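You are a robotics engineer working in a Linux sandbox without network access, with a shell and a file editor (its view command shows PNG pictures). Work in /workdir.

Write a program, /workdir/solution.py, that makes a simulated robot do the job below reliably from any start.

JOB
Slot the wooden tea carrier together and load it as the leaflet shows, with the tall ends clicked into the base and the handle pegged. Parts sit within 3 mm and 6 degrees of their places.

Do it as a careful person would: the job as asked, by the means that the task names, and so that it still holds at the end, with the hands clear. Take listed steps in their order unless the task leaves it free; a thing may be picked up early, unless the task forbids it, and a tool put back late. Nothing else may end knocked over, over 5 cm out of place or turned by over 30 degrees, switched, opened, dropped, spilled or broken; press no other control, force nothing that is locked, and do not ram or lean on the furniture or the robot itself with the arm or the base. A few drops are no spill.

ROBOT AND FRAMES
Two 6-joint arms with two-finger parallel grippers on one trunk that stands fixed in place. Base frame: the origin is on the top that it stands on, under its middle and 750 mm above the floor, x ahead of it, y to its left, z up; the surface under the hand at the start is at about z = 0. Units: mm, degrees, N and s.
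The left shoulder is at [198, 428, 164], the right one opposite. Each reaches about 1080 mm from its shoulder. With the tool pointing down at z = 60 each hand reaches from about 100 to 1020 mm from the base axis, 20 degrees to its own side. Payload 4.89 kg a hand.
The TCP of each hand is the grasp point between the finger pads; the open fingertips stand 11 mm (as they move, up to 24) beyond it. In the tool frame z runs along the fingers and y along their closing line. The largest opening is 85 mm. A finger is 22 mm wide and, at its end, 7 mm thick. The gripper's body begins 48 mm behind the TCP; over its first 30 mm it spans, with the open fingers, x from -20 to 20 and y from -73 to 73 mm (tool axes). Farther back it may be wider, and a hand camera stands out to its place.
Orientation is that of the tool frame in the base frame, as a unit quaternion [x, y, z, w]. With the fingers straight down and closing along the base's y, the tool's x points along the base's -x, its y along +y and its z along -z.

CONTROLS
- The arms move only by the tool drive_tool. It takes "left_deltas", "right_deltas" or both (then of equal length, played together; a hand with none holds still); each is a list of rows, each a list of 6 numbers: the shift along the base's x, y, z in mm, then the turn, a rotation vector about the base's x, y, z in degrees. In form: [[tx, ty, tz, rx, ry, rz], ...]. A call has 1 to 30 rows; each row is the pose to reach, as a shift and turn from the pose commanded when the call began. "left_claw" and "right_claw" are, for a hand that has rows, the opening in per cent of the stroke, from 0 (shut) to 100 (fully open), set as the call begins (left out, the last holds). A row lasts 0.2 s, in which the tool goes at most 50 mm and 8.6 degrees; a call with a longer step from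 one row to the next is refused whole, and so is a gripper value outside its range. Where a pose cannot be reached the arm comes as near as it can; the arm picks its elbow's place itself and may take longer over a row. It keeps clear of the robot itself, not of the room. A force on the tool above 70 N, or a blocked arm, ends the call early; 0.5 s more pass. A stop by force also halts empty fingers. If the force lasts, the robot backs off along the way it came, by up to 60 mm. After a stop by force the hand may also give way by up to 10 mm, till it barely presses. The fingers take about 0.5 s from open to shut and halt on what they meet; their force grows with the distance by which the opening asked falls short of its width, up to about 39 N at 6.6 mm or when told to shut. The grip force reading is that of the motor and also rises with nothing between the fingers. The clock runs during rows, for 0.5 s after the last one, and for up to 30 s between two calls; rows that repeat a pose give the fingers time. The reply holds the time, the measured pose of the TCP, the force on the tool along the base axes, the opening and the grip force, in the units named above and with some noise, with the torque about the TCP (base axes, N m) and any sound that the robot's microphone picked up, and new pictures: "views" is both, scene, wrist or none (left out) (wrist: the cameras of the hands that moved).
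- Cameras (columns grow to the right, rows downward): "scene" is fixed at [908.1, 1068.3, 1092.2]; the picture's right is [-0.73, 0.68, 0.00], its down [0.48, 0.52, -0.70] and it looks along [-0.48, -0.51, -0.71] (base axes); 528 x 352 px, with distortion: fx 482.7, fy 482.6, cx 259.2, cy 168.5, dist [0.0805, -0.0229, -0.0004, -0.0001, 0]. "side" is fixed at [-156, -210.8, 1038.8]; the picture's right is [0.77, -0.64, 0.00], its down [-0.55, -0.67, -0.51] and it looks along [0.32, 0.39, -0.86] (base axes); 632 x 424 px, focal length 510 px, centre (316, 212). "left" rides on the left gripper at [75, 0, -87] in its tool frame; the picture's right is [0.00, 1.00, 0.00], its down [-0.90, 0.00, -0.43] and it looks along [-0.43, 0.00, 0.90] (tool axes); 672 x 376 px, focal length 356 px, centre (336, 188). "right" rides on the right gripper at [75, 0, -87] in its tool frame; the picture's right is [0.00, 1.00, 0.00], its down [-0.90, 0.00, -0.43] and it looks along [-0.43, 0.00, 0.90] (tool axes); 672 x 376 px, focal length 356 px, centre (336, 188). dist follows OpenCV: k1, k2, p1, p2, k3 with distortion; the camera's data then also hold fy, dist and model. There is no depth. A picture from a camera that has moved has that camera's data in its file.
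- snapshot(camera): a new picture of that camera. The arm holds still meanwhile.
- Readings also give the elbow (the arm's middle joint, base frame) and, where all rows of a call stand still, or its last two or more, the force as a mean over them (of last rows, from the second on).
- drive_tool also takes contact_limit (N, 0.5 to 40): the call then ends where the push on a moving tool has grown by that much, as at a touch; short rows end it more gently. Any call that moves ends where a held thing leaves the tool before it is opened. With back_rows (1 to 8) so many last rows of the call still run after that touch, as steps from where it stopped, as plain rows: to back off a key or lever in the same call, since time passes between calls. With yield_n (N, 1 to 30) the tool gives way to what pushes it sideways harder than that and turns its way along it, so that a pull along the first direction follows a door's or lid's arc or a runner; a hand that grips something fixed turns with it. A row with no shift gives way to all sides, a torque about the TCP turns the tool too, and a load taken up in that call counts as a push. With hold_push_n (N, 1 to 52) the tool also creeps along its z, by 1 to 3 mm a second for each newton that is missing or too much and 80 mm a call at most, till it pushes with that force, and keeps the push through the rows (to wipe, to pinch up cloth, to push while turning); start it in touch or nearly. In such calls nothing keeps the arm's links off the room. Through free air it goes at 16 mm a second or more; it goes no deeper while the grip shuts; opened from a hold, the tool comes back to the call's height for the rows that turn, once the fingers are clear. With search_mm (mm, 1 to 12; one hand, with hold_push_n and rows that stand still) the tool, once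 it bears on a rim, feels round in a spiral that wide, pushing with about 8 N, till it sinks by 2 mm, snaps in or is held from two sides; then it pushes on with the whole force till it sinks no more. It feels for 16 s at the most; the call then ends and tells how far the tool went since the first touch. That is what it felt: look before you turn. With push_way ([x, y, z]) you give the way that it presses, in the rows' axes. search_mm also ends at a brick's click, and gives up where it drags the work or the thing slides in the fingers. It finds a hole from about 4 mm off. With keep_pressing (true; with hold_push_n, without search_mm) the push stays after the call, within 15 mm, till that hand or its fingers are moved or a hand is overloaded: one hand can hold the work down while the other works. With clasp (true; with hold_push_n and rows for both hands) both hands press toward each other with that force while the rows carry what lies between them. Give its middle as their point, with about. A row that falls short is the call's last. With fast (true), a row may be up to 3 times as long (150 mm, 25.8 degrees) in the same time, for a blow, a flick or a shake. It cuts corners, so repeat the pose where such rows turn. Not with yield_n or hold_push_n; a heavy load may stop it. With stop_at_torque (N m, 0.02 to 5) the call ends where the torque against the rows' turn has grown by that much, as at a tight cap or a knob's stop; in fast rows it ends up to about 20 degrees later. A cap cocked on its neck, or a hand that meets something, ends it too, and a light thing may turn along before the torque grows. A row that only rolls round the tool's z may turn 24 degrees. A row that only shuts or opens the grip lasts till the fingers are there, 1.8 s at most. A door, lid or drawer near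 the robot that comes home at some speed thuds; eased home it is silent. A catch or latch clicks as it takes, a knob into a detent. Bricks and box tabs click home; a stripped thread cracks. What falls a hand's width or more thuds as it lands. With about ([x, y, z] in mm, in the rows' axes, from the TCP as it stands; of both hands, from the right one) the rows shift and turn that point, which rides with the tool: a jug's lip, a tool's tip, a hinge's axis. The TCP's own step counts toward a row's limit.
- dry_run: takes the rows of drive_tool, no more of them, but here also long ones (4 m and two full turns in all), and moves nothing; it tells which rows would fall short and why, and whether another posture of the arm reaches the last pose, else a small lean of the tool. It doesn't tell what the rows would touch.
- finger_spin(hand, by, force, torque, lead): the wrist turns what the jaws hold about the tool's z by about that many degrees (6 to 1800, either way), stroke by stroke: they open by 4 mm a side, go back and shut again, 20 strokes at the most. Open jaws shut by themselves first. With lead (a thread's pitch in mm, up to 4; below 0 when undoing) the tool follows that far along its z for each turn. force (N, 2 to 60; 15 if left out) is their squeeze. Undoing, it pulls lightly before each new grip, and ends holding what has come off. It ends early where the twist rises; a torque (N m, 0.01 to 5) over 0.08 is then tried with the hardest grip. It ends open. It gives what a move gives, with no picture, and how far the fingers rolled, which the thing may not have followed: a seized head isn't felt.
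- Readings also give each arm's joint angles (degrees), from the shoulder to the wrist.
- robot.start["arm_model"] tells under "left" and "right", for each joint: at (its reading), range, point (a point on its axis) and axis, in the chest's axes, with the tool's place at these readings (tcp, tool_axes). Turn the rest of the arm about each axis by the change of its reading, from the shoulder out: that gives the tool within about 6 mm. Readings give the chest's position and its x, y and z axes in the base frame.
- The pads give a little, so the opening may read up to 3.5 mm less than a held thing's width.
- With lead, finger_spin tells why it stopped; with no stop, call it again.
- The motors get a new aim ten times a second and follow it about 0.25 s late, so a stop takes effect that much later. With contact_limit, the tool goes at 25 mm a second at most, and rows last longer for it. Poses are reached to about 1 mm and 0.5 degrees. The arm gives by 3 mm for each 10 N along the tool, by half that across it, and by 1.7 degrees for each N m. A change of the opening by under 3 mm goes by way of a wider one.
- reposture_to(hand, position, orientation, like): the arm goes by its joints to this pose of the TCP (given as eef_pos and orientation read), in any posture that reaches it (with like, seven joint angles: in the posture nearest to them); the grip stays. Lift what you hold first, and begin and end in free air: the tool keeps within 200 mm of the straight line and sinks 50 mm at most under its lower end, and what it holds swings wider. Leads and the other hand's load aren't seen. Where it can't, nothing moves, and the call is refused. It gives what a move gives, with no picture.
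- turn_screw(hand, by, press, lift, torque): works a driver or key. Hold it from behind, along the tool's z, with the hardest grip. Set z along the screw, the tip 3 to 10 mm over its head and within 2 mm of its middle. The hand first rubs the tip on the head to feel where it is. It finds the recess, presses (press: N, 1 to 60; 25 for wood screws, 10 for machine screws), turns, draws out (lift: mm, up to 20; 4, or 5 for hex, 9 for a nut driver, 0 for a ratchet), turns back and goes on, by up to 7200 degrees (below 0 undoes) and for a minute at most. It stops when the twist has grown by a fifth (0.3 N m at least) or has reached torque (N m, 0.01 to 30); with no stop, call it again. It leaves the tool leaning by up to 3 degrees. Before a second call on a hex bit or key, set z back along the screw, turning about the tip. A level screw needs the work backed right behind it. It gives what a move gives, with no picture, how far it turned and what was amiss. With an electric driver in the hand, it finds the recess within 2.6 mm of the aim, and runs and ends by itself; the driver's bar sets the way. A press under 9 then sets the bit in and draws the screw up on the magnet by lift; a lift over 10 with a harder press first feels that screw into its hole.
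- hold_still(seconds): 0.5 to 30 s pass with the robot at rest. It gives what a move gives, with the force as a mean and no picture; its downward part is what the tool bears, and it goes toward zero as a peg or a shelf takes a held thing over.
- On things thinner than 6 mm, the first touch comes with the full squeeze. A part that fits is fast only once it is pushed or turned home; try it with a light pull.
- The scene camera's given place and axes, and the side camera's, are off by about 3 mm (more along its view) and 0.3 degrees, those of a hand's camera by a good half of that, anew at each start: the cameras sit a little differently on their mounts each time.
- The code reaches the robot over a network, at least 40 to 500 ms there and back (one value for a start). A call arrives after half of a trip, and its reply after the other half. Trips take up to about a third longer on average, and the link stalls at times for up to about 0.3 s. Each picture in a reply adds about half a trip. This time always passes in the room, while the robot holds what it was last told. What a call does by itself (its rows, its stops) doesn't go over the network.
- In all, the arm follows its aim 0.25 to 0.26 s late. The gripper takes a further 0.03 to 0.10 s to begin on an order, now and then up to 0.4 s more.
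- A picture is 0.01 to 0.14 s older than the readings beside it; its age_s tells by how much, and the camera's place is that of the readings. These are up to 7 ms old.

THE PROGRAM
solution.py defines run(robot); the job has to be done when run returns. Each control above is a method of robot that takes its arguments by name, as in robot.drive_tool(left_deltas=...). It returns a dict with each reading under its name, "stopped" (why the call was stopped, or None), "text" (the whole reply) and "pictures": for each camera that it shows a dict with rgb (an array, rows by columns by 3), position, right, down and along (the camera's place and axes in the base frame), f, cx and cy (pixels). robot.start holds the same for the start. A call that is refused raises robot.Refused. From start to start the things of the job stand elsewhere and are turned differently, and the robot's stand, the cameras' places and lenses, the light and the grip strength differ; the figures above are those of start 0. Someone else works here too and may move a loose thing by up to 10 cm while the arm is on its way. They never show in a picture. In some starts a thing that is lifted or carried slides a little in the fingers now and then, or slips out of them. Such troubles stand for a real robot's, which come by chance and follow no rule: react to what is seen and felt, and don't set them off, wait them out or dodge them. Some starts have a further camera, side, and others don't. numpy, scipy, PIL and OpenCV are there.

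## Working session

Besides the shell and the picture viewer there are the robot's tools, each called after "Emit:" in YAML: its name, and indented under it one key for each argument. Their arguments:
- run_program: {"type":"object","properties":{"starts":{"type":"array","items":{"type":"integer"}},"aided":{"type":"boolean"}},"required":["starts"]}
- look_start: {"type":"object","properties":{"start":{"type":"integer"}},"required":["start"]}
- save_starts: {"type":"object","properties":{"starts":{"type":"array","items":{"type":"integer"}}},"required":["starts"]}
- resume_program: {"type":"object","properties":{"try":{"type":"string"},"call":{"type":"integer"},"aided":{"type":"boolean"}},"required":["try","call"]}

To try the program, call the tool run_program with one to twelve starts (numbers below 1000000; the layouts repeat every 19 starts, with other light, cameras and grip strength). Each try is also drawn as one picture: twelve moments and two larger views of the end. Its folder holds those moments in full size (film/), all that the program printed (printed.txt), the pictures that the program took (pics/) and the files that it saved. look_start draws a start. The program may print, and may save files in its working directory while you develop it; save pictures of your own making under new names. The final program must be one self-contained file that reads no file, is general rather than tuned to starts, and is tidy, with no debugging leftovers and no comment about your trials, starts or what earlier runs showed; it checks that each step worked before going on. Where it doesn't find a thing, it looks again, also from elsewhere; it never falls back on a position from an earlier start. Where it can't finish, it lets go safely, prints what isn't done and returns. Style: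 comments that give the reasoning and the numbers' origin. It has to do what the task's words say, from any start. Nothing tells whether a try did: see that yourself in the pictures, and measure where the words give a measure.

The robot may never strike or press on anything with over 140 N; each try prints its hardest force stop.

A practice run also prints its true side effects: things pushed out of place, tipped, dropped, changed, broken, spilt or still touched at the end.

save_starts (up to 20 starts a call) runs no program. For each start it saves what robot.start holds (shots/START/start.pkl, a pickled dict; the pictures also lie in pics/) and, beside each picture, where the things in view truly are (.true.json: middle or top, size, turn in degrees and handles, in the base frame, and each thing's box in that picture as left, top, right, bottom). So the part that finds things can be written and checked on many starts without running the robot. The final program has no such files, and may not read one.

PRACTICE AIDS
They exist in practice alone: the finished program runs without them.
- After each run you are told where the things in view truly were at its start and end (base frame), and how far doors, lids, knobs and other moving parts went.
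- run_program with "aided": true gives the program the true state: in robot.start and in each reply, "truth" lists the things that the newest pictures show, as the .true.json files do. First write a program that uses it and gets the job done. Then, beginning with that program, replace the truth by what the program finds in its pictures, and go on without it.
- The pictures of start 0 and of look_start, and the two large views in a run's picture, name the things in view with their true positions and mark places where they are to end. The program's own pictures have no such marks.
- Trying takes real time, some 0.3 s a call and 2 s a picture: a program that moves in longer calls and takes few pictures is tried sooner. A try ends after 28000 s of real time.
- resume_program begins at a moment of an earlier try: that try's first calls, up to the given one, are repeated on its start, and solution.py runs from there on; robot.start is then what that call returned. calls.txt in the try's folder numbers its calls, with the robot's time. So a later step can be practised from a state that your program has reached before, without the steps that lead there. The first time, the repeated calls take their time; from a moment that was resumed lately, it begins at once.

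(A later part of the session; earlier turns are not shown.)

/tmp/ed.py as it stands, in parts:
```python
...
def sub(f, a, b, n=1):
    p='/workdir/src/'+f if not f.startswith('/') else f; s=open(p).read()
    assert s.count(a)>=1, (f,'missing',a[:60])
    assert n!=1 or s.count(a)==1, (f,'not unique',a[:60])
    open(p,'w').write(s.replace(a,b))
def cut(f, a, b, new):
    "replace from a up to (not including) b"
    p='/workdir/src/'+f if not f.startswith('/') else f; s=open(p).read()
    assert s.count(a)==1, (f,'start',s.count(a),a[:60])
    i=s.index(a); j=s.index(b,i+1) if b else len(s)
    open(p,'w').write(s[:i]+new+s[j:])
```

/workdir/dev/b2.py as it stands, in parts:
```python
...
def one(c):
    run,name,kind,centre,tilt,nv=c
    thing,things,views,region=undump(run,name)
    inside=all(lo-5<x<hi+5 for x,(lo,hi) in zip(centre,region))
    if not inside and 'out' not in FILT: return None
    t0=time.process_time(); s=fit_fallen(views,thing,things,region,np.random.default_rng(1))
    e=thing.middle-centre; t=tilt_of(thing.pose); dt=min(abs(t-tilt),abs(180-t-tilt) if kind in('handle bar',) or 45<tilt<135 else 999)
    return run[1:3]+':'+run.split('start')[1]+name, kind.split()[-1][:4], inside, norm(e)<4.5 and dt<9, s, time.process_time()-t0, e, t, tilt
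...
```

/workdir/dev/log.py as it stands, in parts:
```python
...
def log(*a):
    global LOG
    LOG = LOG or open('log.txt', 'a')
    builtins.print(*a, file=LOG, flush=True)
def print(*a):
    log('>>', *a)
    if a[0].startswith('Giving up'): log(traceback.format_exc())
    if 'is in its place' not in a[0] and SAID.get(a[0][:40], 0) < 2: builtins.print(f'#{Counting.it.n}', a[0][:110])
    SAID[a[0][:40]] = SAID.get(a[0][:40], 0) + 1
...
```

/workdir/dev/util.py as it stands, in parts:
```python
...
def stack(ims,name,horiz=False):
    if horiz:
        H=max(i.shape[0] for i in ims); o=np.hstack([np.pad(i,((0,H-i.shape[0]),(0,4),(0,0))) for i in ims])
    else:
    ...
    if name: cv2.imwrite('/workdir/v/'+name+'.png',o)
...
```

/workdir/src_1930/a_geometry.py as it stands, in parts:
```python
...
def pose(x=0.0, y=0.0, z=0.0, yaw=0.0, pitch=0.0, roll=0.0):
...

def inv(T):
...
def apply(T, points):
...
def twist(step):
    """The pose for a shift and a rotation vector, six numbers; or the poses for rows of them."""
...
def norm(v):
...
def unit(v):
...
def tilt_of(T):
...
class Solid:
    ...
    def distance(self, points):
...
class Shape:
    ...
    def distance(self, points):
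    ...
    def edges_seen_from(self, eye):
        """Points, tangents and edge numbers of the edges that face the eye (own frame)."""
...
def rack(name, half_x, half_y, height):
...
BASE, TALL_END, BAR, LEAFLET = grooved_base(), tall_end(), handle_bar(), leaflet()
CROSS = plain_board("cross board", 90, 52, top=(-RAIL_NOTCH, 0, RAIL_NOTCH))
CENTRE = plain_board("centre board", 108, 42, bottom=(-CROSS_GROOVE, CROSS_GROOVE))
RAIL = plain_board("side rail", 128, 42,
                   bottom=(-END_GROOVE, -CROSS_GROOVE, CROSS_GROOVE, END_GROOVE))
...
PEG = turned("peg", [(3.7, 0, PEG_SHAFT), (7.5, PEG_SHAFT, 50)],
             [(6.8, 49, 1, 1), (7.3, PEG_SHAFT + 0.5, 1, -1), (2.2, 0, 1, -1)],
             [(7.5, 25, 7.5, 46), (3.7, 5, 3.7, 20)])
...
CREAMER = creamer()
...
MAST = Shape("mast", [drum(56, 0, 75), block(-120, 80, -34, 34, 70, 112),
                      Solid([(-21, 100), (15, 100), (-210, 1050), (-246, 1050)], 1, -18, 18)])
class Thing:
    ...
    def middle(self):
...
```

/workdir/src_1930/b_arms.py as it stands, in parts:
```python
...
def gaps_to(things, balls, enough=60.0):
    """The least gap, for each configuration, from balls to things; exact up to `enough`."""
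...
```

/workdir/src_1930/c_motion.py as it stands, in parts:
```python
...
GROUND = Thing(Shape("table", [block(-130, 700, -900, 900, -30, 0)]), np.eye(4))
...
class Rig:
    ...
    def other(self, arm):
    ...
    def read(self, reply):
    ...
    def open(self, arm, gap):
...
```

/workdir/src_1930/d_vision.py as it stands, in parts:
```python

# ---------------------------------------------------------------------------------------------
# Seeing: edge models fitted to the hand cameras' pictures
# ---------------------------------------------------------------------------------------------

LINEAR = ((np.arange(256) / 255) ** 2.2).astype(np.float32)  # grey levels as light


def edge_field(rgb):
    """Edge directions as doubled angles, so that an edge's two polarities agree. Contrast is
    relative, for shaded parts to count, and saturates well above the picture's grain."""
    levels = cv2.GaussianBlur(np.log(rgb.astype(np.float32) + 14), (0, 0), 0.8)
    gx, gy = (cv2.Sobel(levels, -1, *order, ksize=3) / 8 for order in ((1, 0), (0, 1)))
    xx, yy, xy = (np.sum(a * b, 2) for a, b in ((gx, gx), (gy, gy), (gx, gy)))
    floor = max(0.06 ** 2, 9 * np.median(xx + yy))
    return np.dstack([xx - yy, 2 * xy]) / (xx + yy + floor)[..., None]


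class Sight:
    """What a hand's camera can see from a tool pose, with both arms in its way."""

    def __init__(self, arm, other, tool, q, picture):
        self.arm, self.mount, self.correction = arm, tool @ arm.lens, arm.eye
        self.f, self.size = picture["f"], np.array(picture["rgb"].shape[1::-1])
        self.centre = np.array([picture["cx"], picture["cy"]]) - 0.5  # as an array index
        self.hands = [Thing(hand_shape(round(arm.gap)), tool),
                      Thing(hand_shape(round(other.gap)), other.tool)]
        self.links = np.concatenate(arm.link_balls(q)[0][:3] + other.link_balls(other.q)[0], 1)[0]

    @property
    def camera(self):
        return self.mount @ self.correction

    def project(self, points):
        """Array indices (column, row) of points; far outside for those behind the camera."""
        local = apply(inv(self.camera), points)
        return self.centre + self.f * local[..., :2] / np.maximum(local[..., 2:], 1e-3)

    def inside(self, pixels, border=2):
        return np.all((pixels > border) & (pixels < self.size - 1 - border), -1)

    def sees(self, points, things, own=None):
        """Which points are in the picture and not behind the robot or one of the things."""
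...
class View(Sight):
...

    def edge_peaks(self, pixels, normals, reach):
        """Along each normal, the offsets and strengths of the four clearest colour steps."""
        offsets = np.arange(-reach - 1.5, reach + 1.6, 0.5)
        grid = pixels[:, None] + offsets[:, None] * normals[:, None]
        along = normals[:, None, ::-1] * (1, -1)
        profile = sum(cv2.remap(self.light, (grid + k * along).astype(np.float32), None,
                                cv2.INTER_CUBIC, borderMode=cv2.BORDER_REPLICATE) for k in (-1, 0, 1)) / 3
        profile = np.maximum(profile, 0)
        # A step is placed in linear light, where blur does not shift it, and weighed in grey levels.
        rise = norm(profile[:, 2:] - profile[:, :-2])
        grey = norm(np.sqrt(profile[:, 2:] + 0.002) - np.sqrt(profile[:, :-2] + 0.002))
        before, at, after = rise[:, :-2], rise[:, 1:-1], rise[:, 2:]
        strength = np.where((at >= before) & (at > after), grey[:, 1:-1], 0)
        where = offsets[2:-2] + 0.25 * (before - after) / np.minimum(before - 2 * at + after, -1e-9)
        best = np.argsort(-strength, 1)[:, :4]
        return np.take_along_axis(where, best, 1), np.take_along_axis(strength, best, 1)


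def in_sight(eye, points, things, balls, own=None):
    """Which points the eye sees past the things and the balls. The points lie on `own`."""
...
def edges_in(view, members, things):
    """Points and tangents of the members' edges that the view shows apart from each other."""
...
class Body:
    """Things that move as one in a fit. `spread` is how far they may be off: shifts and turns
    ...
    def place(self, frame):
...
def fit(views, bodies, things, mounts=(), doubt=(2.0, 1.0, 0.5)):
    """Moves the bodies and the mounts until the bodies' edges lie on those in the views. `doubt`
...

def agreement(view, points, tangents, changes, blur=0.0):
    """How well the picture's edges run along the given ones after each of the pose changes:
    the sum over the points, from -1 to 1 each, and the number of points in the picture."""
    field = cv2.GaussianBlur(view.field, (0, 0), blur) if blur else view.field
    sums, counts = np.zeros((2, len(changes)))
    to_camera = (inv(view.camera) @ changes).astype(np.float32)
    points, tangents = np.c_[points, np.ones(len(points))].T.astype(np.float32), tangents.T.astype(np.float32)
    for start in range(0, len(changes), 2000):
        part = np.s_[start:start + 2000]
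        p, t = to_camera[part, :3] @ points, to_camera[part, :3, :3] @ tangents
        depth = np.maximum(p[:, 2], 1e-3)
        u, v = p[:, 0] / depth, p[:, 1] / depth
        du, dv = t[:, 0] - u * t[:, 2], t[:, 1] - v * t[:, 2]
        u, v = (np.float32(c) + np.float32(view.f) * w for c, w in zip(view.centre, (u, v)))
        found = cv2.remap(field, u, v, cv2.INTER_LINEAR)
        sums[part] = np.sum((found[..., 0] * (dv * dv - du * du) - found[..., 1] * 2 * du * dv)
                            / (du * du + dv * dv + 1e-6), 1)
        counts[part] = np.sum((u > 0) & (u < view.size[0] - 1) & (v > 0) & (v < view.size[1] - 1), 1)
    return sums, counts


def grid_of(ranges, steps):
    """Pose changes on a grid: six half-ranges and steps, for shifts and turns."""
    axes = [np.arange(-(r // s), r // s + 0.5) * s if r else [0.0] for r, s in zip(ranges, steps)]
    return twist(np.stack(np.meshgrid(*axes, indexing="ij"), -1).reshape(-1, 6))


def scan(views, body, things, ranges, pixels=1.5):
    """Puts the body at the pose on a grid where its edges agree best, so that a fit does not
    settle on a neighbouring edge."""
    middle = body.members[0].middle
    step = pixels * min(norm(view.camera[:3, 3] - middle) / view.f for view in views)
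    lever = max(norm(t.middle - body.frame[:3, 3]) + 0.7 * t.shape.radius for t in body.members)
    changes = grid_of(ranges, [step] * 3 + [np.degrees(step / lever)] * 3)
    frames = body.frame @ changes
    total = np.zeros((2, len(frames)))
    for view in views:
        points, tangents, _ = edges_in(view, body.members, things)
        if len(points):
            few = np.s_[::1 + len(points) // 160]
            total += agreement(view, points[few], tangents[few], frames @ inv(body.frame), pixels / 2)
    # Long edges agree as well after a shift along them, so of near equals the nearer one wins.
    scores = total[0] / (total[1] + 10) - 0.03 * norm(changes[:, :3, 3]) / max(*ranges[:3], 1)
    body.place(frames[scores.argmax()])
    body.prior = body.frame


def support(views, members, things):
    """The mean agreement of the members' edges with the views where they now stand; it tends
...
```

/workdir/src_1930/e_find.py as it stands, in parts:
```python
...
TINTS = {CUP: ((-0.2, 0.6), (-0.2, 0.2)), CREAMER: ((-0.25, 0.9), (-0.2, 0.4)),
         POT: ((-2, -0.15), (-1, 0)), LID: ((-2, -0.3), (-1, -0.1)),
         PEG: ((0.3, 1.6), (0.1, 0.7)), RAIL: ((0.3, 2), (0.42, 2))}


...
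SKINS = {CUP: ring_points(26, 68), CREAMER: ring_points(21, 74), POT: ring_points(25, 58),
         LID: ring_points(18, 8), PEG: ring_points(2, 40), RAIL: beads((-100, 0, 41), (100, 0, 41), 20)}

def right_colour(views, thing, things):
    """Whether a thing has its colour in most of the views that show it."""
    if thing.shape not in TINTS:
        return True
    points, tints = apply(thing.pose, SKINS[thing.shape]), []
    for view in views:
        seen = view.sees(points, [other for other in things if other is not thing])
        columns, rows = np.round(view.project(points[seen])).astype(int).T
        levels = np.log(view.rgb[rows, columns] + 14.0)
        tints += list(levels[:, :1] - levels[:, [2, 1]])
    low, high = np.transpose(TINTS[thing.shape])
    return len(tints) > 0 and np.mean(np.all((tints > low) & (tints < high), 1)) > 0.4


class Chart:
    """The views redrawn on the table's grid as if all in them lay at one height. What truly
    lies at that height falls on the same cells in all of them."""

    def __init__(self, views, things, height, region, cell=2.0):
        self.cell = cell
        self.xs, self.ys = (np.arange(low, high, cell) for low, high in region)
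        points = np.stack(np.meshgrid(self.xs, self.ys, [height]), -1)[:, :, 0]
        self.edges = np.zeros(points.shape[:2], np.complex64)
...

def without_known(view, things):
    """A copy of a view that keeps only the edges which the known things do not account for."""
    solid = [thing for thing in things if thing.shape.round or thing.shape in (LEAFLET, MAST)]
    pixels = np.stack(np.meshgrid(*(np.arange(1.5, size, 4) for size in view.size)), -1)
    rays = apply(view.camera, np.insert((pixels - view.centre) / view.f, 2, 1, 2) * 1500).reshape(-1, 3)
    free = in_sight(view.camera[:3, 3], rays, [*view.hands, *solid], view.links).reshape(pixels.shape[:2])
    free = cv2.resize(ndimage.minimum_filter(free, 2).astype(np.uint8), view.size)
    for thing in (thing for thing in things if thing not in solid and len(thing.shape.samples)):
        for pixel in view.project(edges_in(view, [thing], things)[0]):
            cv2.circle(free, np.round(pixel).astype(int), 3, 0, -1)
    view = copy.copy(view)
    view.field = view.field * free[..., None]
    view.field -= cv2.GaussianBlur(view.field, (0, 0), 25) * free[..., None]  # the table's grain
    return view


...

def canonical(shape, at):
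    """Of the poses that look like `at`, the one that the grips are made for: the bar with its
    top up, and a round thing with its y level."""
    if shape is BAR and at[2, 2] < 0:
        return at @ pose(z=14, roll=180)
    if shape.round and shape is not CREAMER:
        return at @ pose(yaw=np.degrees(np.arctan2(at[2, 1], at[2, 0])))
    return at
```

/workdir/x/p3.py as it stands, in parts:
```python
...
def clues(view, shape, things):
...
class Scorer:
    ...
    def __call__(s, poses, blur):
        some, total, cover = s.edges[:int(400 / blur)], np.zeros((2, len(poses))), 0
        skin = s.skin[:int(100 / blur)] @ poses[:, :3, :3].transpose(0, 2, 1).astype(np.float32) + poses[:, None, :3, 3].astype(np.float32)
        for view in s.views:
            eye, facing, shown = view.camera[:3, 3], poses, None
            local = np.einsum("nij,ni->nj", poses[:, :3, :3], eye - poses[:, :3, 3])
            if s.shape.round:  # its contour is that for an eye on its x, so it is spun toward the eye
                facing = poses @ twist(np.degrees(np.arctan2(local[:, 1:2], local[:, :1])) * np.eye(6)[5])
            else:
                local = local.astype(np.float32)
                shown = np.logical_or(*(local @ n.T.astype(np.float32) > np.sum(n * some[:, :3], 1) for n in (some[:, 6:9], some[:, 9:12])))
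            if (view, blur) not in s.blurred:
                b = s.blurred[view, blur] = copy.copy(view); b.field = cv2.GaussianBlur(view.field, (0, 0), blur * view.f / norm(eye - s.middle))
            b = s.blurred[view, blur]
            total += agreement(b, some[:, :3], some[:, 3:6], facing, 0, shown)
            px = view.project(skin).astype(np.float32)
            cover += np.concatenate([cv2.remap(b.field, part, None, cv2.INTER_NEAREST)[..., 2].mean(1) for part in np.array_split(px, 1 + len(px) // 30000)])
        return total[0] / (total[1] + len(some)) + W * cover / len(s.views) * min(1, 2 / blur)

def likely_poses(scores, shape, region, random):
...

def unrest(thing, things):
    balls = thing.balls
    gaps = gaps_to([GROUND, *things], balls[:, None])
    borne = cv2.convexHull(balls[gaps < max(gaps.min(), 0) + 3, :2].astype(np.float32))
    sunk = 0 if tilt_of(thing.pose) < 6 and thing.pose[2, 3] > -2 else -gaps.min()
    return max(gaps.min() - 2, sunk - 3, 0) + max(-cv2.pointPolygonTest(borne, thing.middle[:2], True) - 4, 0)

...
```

```bash
cd /workdir; python3 - <<'E'
s=open('x/p3.py').read()
s=s.replace("""        return total[0] / (total[1] + len(some)) + W * cover / len(s.views) * min(1, 2 / blur)""","""        under = np.maximum(-skin[..., 2].min(1), 0)
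        return total[0] / (total[1] + len(some)) + W * cover / len(s.views) * min(1, 2 / blur) - 0.01 * under""")
s=s[:s.index('def unrest')]+'''
BON=float(os.environ.get('BON',0.15))
def unrest(thing, things):
    balls = thing.balls
    gaps = gaps_to([GROUND, *things], balls[:, None])
    borne = cv2.convexHull(balls[gaps < max(gaps.min(), 0) + 6, :2].astype(np.float32))
    sunk = 0 if tilt_of(thing.pose) < 6 and thing.pose[2, 3] > -2 else -gaps.min()
    return max(gaps.min() - 2, sunk - 3, 0) + max(-cv2.pointPolygonTest(borne, thing.middle[:2], True) - 4, 0)

def squared(shape, frame):
    up = frame[2, :3]
    axis = np.argmax(np.abs(up)); want = np.sign(up[axis]) * np.eye(3)[axis]
    if shape.round and axis < 2: want = unit(up * (1, 1, 0))
    top = want * (shape.high - shape.middle)
    turn = twist(np.r_[0, 0, 0, unit(np.cross(want, up)) * np.degrees(np.arccos(min(want @ up, 1)))])
    return frame @ pose(*top) @ turn @ pose(*-top), want

def fit_fallen(views, thing, things, region, random):
    shape, tried, results = thing.shape, [], []
    scores = Scorer([clues(view, shape, things) for view in views], shape, region, random)
    for at in likely_poses(scores, shape, region, random):
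        if len(tried) == 6 or any(norm(at[:3, 3] - T[:3, 3]) < 8 and abs(at[:3, 2] @ T[:3, 2]) > 0.97 for T in tried):
            continue
        tried.append(at)
        for roll, square in itertools.product((0, 90) if shape is BAR else (0, 180), (0, 1)):  # it looks much the same turned over
            frame = at @ pose(roll=roll); swing = np.array([5, 5, 5 * (shape is CREAMER or not shape.round)], float)
            if square:
                frame, up = squared(shape, frame)
                swing = np.where(np.abs(up) > 0.9, swing, 0.3) if not shape.round else swing
            thing.pose = frame @ pose(*-shape.middle)
            body = Body([thing], [4, 4, 4, *swing], frame)
            if shape is CREAMER:
                scan(views, body, things, [0, 0, 0, 0, 0, 180])
            if square and not shape.round:
                scan(views, body, things, [14, 3, 3, 0, 0, 0])
            fit(views, [body], things, doubt=(2, 1, 0.5))
            sup, sc, un = support(views, [thing], things), scores(body.frame[None], 1.3)[0], unrest(thing, things)
            level = np.abs(body.frame[2, :3]).max() > 0.998
            if VERB: print(thing.middle.round(), round(tilt_of(thing.pose)), f'sup {sup:.2f} sc {sc:.2f} un {un:.0f} from', at[:3, 3].round(), round(scores(at[None], 1.3)[0], 2))
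            if right_colour(views, thing, things):
                results.append((sup + sc - 0.015 * min(un, 15) + BON * level, sup, thing.pose))
    _, score, thing.pose = max(results, key=lambda result: result[0], default=(0, 0, thing.pose))
    return score
'''
open('x/p4.py','w').write(s)
E
time python3 dev/b2.py x/p4.py
```

```text
32:59f222 boar BAD 0.63 [-1.  1.  0.] tilt 179/2
32:63f343 peg BAD 0.19 [-40.   4.  62.] tilt 12/90
32:64f64 boar BAD 0.53 [-0. -0. -0.] tilt 180/0
32:64f158 rail BAD 0.53 [ 2. -3. -3.] tilt 1/0
32:64f305 rail BAD 0.25 [  4. -39. -17.] tilt 0/0
32:64f323 rail BAD 0.54 [ 5. -0. -0.] tilt 10/0
33:68f235 rail BAD 0.70 [-3.  1.  4.] tilt 90/106
ok 53 of 60 cpu 5.6 scores of ok [0.32 0.43 0.72]
real	2m54.739s
user	5m37.073s
sys	0m6.314s
```

```bash
cd /workdir; cat dev/ed.py; cat > x/e1.py <<'E'
exec(open('/workdir/dev/ed.py').read())
sub('d_vision.py','''    def edge_peaks(self''','''    def blurred(self, pixels):
        view = copy.copy(self)
        view.field = cv2.GaussianBlur(self.field, (0, 0), pixels)
        return view

    def edge_peaks(self''')
cut('d_vision.py','def agreement(','def grid_of','''def agreement(view, points, tangents, changes, shown=True):
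    """How well the picture's edges run along the given ones after each of the pose changes:
    the sum over the points that are shown and in the picture, from -1 to 1 each, and their number."""
    sums, counts = np.zeros((2, len(changes)))
    shown = np.broadcast_to(shown, (len(changes), len(points)))
    to_camera = (inv(view.camera) @ changes).astype(np.float32)
    points, tangents = np.c_[points, np.ones(len(points))].T.astype(np.float32), tangents.T.astype(np.float32)
    for start in range(0, len(changes), 2000):
        part = np.s_[start:start + 2000]
        p, t = to_camera[part, :3] @ points, to_camera[part, :3, :3] @ tangents
        depth = np.maximum(p[:, 2], 1e-3)
        u, v = p[:, 0] / depth, p[:, 1] / depth
        du, dv = t[:, 0] - u * t[:, 2], t[:, 1] - v * t[:, 2]
        u, v = (np.float32(c) + np.float32(view.f) * w for c, w in zip(view.centre, (u, v)))
        found = cv2.remap(view.field, u, v, cv2.INTER_LINEAR)
        seen = shown[part] & (u > 0) & (u < view.size[0] - 1) & (v > 0) & (v < view.size[1] - 1)
        sums[part] = np.sum(seen * (found[..., 0] * (dv * dv - du * du) - found[..., 1] * 2 * du * dv)
                            / (du * du + dv * dv + 1e-6), 1)
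        counts[part] = np.sum(seen, 1)
    return sums, counts


''')
sub('d_vision.py','agreement(view, points[few], tangents[few], frames @ inv(body.frame), pixels / 2)','agreement(view.blurred(pixels / 2), points[few], tangents[few], frames @ inv(body.frame))')
sub('e_find.py','''         PEG: ((0.3, 1.6), (0.1, 0.7)), RAIL: ((0.3, 2), (0.42, 2))}
''','''         PEG: ((0.3, 1.6), (0.1, 0.7)), RAIL: ((0.3, 2), (0.42, 2)), TALL_END: ((0.4, 2), (0.2, 0.9)),
         **dict.fromkeys((CROSS, CENTRE, BAR), ((0.12, 1.1), (-0.02, 0.4)))}


def tinted(shape, colours):
    """Which of the colours a thing may have."""
    levels = np.log(colours + 14.0)
    tints, (low, high) = levels[..., :1] - levels[..., [2, 1]], np.transpose(TINTS[shape])
    return np.all((tints > low) & (tints < high), -1)
''')
cut('e_find.py','def right_colour','class Chart','''def right_colour(views, thing, things):
    """Whether a thing has its colour in most of the views that show it."""
    if thing.shape not in SKINS:
        return True
    points, right = apply(thing.pose, SKINS[thing.shape]), []
    for view in views:
        seen = view.sees(points, [other for other in things if other is not thing])
        columns, rows = np.round(view.project(points[seen])).astype(int).T
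        right += list(tinted(thing.shape, view.rgb[rows, columns]))
    return len(right) > 0 and np.mean(right) > 0.4


''')
cut('e_find.py','def without_known','def canonical','''# ---------------------------------------------------------------------------------------------
# Finding a thing that has fallen, and may lie any way up on anything
# ---------------------------------------------------------------------------------------------

def out_of_place(view, things):
    """For each pixel, from 0 to 1, how unlike it is to the known thing that should show there.
    Darker does not count, for that is mostly shadow."""
    behind = np.zeros(view.size[::-1], np.int32)
    solids = [(apply(thing.pose, solid.corners), number)
              for number, thing in enumerate(things, 1) for solid in thing.shape.solids]
    for corners, number in sorted(solids, key=lambda solid: solid[0][:, 2].max()):
        if apply(inv(view.camera), corners)[:, 2].min() > 5:
            cv2.fillConvexPoly(behind, cv2.convexHull(np.round(view.project(corners)).astype(np.int32)), number)
    red, green, blue = np.log(cv2.GaussianBlur(view.rgb, (0, 0), 0.7) + 14.0).transpose(2, 0, 1)
    colours, odds = np.dstack([red - green, green - blue, red]), np.zeros(behind.shape)
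    for number in np.unique(behind):
        off = colours[behind == number] - np.median(colours[behind == number], 0)
        usual = np.maximum(3.7 * np.median(np.abs(off), 0), (0.07, 0.09, 0.45))  # 2.5 deviations
        odds[behind == number] = np.sum((np.maximum(off, (-9, -9, 0)) / usual) ** 2, 1) ** 2
    return odds / (1 + odds)


def clues_in(view, shape, things):
    """A copy of a view for a search. Its field keeps the edges that the known things do not
    account for, and gains a third layer for what is out of place and has the sought colour."""
    solid = [thing for thing in things if thing.shape.round or thing.shape in (LEAFLET, MAST)]
    pixels = np.stack(np.meshgrid(*(np.arange(1.5, size, 4) for size in view.size)), -1)
    rays = apply(view.camera, np.insert((pixels - view.centre) / view.f, 2, 1, 2) * 1500).reshape(-1, 3)
    free = in_sight(view.camera[:3, 3], rays, [*view.hands, *solid], view.links).reshape(pixels.shape[:2])
    free = cv2.resize(ndimage.minimum_filter(free, 2).astype(np.uint8), view.size)
    coloured = tinted(shape, cv2.GaussianBlur(view.rgb, (0, 0), 0.7))
    strange = free * coloured * out_of_place(view, things)
    for thing in (thing for thing in things if thing not in solid and len(thing.shape.samples)):
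        for pixel in view.project(edges_in(view, [thing], things)[0]):
            cv2.circle(free, np.round(pixel).astype(int), 3, 0, -1)
    edges = view.field * free[..., None]
    edges -= cv2.GaussianBlur(edges, (0, 0), 25) * free[..., None]  # the wood's grain
    edges *= np.where(ndimage.maximum_filter(coloured, 5), 1, 0.3)[..., None]
    view = copy.copy(view)
    view.field = np.dstack([edges, strange]).astype(np.float32)
    return view


class Search:
    """Guesses at the pose of a thing's middle. Each climbs to its own best, while the views are
    blurred less and less and the worse guesses drop out."""

    ROUNDS = (1200, 6), (500, 4), (200, 2.5), (60, 1.3)  # guesses kept, and blur in mm

    def __init__(self, views, shape, things, region, random):
        self.shape, self.region, self.random = shape, region, random
        clues, middle = [clues_in(view, shape, things) for view in views], np.r_[np.mean(region, 1), 0]
        self.views = {blur: [view.blurred(blur * view.f / norm(view.camera[:3, 3] - middle)) for view in clues]
                      for _, blur in self.ROUNDS}
        edges = shape.samples
        if shape.round:
            edges = np.vstack([np.hstack(shape.edges_seen_from(300 * (X + up * Z))[:2]) for up in (-1, 1)])
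        self.edges = random.permutation(np.c_[edges[:, :3] - shape.middle, edges[:, 3:]])
        inner = random.uniform(shape.low, shape.high, (2000, 3))
        self.inner = inner[shape.distance(inner) < -2] - shape.middle

    def scores(self, poses, blur=ROUNDS[-1][1]):
        """The agreement of the edges, with a bonus for covering what is out of place."""
        edges, total, cover = self.edges[:int(400 / blur)], np.zeros((2, len(poses))), 0
        inner = self.inner[:int(100 / blur)] @ poses[:, :3, :3].transpose(0, 2, 1) + poses[:, None, :3, 3]
        for view in self.views[blur]:
            eye = np.einsum("nij,ni->nj", poses[:, :3, :3], view.camera[:3, 3] - poses[:, :3, 3])
            if self.shape.round:  # its contour is that for an eye on its x, so it is spun toward the eye
                spins = twist(np.degrees(np.arctan2(eye[:, 1:2], eye[:, :1])) * np.eye(6)[5])
                total += agreement(view, edges[:, :3], edges[:, 3:6], poses @ spins)
            else:
                facing = [eye @ normals.T > np.sum(normals * edges[:, :3], 1) for normals in np.hsplit(edges, 4)[2:]]
                total += agreement(view, edges[:, :3], edges[:, 3:6], poses, np.logical_or(*facing))
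            cover += cv2.remap(view.field, view.project(inner).astype(np.float32), None, cv2.INTER_NEAREST)[..., 2]
        return (total[0] / (total[1] + len(edges)) + min(0.4, 0.8 / blur) * cover.mean(1) / len(self.views[blur])
                + 0.01 * np.minimum(inner[..., 2].min(1), 0))

    def strewn(self, count):
        """Poses in which the thing may have come to rest. Half of them are flat on one side, and
        most have their lowest point on the table, or on the base or a rack."""
        shape, random = self.shape, self.random
        flat = Rotation.from_rotvec(random.uniform(-np.pi, np.pi, (count // 2, 1)) * Z)
        flat *= Rotation.create_group("O")[random.integers(24, size=count // 2)]
        turns = Rotation.concatenate([flat, Rotation.random(count // 2, random)])
        lowest = (turns.as_matrix()[:, 2] @ (shape.corners - shape.middle).T).min(1)
        return twist(np.c_[random.uniform(*np.transpose(self.region), (count, 2)),
                           random.choice([0, 0, 0, 18, 18, 35, 55, 70], count) - lowest, turns.as_rotvec(degrees=True)])

    def steps(self, count, size):
        """Changes of a few of the six numbers, from a third of the size to 12 times as much. The
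        turns are about the thing's corners and edges, so that one edge can stay where it fits."""
        half, random = (self.shape.high - self.shape.low) / 2, self.random
        strides = np.r_[1, 1, 1, np.degrees(1 / np.sqrt(half @ half - half ** 2))]  # 1 mm at its ends
        steps = twist(random.normal(0, size, (count, 6)) * strides * (random.random((count, 6)) < 0.4)
                      * 10 ** random.uniform(-0.5, 1.1, (count, 1)))
        pivots = half * random.integers(-1, 2, (count, 3))
        steps[:, :3, 3] += pivots - np.einsum("nij,nj->ni", steps[:, :3, :3], pivots)
        return steps

    def best(self, count):
        """So many of the best poses that differ from each other."""
        def top(poses, keep, blur):
            return poses[np.argsort(-self.scores(poses, blur))[:keep]]

        batches = 4 + int(np.prod(np.ptp(self.region, 1)) / 100 ** 2)
        poses = np.vstack([top(self.strewn(30000), 200, self.ROUNDS[0][1]) for _ in range(batches)])
        for keep, blur in self.ROUNDS:
            poses = top(poses, keep, blur)
            for _ in range(12):
                tries = poses[:, None] @ self.steps(16 * len(poses), blur).reshape(-1, 16, 4, 4)
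                tries[:, 0] = poses
                scores = self.scores(tries.reshape(-1, 4, 4), blur).reshape(-1, 16)
                poses = tries[np.arange(len(poses)), scores.argmax(1)]
        found = []
        for at in top(poses, *self.ROUNDS[-1]):
            if all(norm(at[:3, 3] - T[:3, 3]) > 8 or abs(at[:3, 2] @ T[:3, 2]) < 0.97 for T in found):
                found.append(at)
        return found[:count]


def unrest(thing, things):
    """How far a thing is from being at rest: in the air, sunk into something, or with its middle
    beside all that bears it. Upright, it may stand in a slot that the solids leave filled."""
    gaps = gaps_to([GROUND, *things], thing.balls[:, None])
    borne = cv2.convexHull(thing.balls[gaps < max(gaps.min(), 0) + 6, :2].astype(np.float32))
    sunk = 0 if tilt_of(thing.pose) < 6 and thing.pose[2, 3] > -2 else -gaps.min()
    return max(gaps.min() - 2, sunk - 3, 0) + max(-cv2.pointPolygonTest(borne, thing.middle[:2], True) - 4, 0)


def squared(shape, frame):
    """A pose of a thing's middle, turned about its top till the nearest of its axes is upright."""
    up = frame[2, :3]
    axis = np.sign(up) * (np.abs(up) == np.abs(up).max())
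    if shape.round and not axis[2]:
        axis = unit(up * (1, 1, 0))
    top = axis * (shape.high - shape.middle)
    turn = unit(np.cross(axis, up)) * np.degrees(np.arccos(min(axis @ up, 1)))
    return frame @ pose(*top) @ twist(np.r_[0, 0, 0, turn]) @ pose(*-top)


def fit_fallen(views, thing, things, region, hints, random):
    """Puts a thing where it shows best, in a region or near one of the poses that are hinted at.
    Returns how well its edges then agree."""
    shape, results = thing.shape, []
    search = Search(views, shape, things, region, random)
    # It looks much the same turned over; and a hidden foot lets an upright board seem to lean.
    frames = [at @ pose(roll=roll) for at in search.best(6) for roll in (0, 90 if shape is BAR else 180)]
    starts = [(frame, False) for frame in frames] + [(squared(shape, frame), True) for frame in frames]
    for frame, square in starts + [(at @ pose(*shape.middle), tilt_of(at) < 1) for at in hints]:
        thing.pose = frame @ pose(*-shape.middle)
        swings = np.array([5, 5, 5 * (shape is CREAMER or not shape.round)])
        if square and not shape.round:
            swings = np.where(np.abs(frame[2, :3]) > 0.9, 5, 0.3)
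        body = Body([thing], [4, 4, 4, *swings], frame)
        if square or shape is CREAMER:
            scan(views, body, things, [3, 3, 3, 0, 0, 0] if shape.round else [14, 3, 3, 0, 0, 0])
        if shape is CREAMER:
            scan(views, body, things, [0, 0, 0, 0, 0, 180])
        fit(views, [body], things)
        if right_colour(views, thing, things):
            agreed, likely = support(views, [thing], things), np.abs(body.frame[2, :3]).max() > 0.998
            merit = agreed + search.scores(body.frame[None])[0] + 0.1 * likely - 0.015 * min(unrest(thing, things), 15)
            results.append((merit, agreed, thing.pose))
    _, agreed, thing.pose = max(results, key=lambda result: result[0], default=(0, 0, thing.pose))
    return agreed


''')
E
python3 x/e1.py; sed -i 's/fit_fallen(views,thing,things,region,np/fit_fallen(views,thing,things,region,[],np/' dev/b2.py; time python3 dev/b2.py
```

```text
import sys
def sub(f, a, b, n=1):
    p='/workdir/src/'+f if not f.startswith('/') else f; s=open(p).read()
    assert s.count(a)>=1, (f,'missing',a[:60])
    assert n!=1 or s.count(a)==1, (f,'not unique',a[:60])
    open(p,'w').write(s.replace(a,b))
def cut(f, a, b, new):
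    "replace from a up to (not including) b"
    p='/workdir/src/'+f if not f.startswith('/') else f; s=open(p).read()
    assert s.count(a)==1, (f,'start',s.count(a),a[:60])
    i=s.index(a); j=s.index(b,i+1) if b else len(s)
    open(p,'w').write(s[:i]+new+s[j:])multiprocessing.pool.RemoteTraceback: 
"""
Traceback (most recent call last):
  File "/workdir/dev/b2.py", line 13, in one
    t0=time.process_time(); s=fit_fallen(views,thing,things,region,[],np.random.default_rng(1))
                              ~~~~~~~~~~^^^^^^^^^^^^^^^^^^^^^^^^^^^^^^^^^^^^^^^^^^^^^^^^^^^^^^^
  File "<string>", line 1644, in fit_fallen
  File "<string>", line 1603, in best
  File "<string>", line 1600, in top
  File "<string>", line 1569, in scores
ValueError: array split does not result in an equal division
"""

The above exception was the direct cause of the following exception:

Traceback (most recent call last):
  File "/workdir/dev/b2.py", line 19, in <module>
    with mp.Pool(2) as p: R=[r for r in p.map(one,cases,1) if r]
                                        ~~~~~^^^^^^^^^^^^^
ValueError: array split does not result in an equal division

real	0m47.869s
user	1m27.155s
sys	0m3.195s
```

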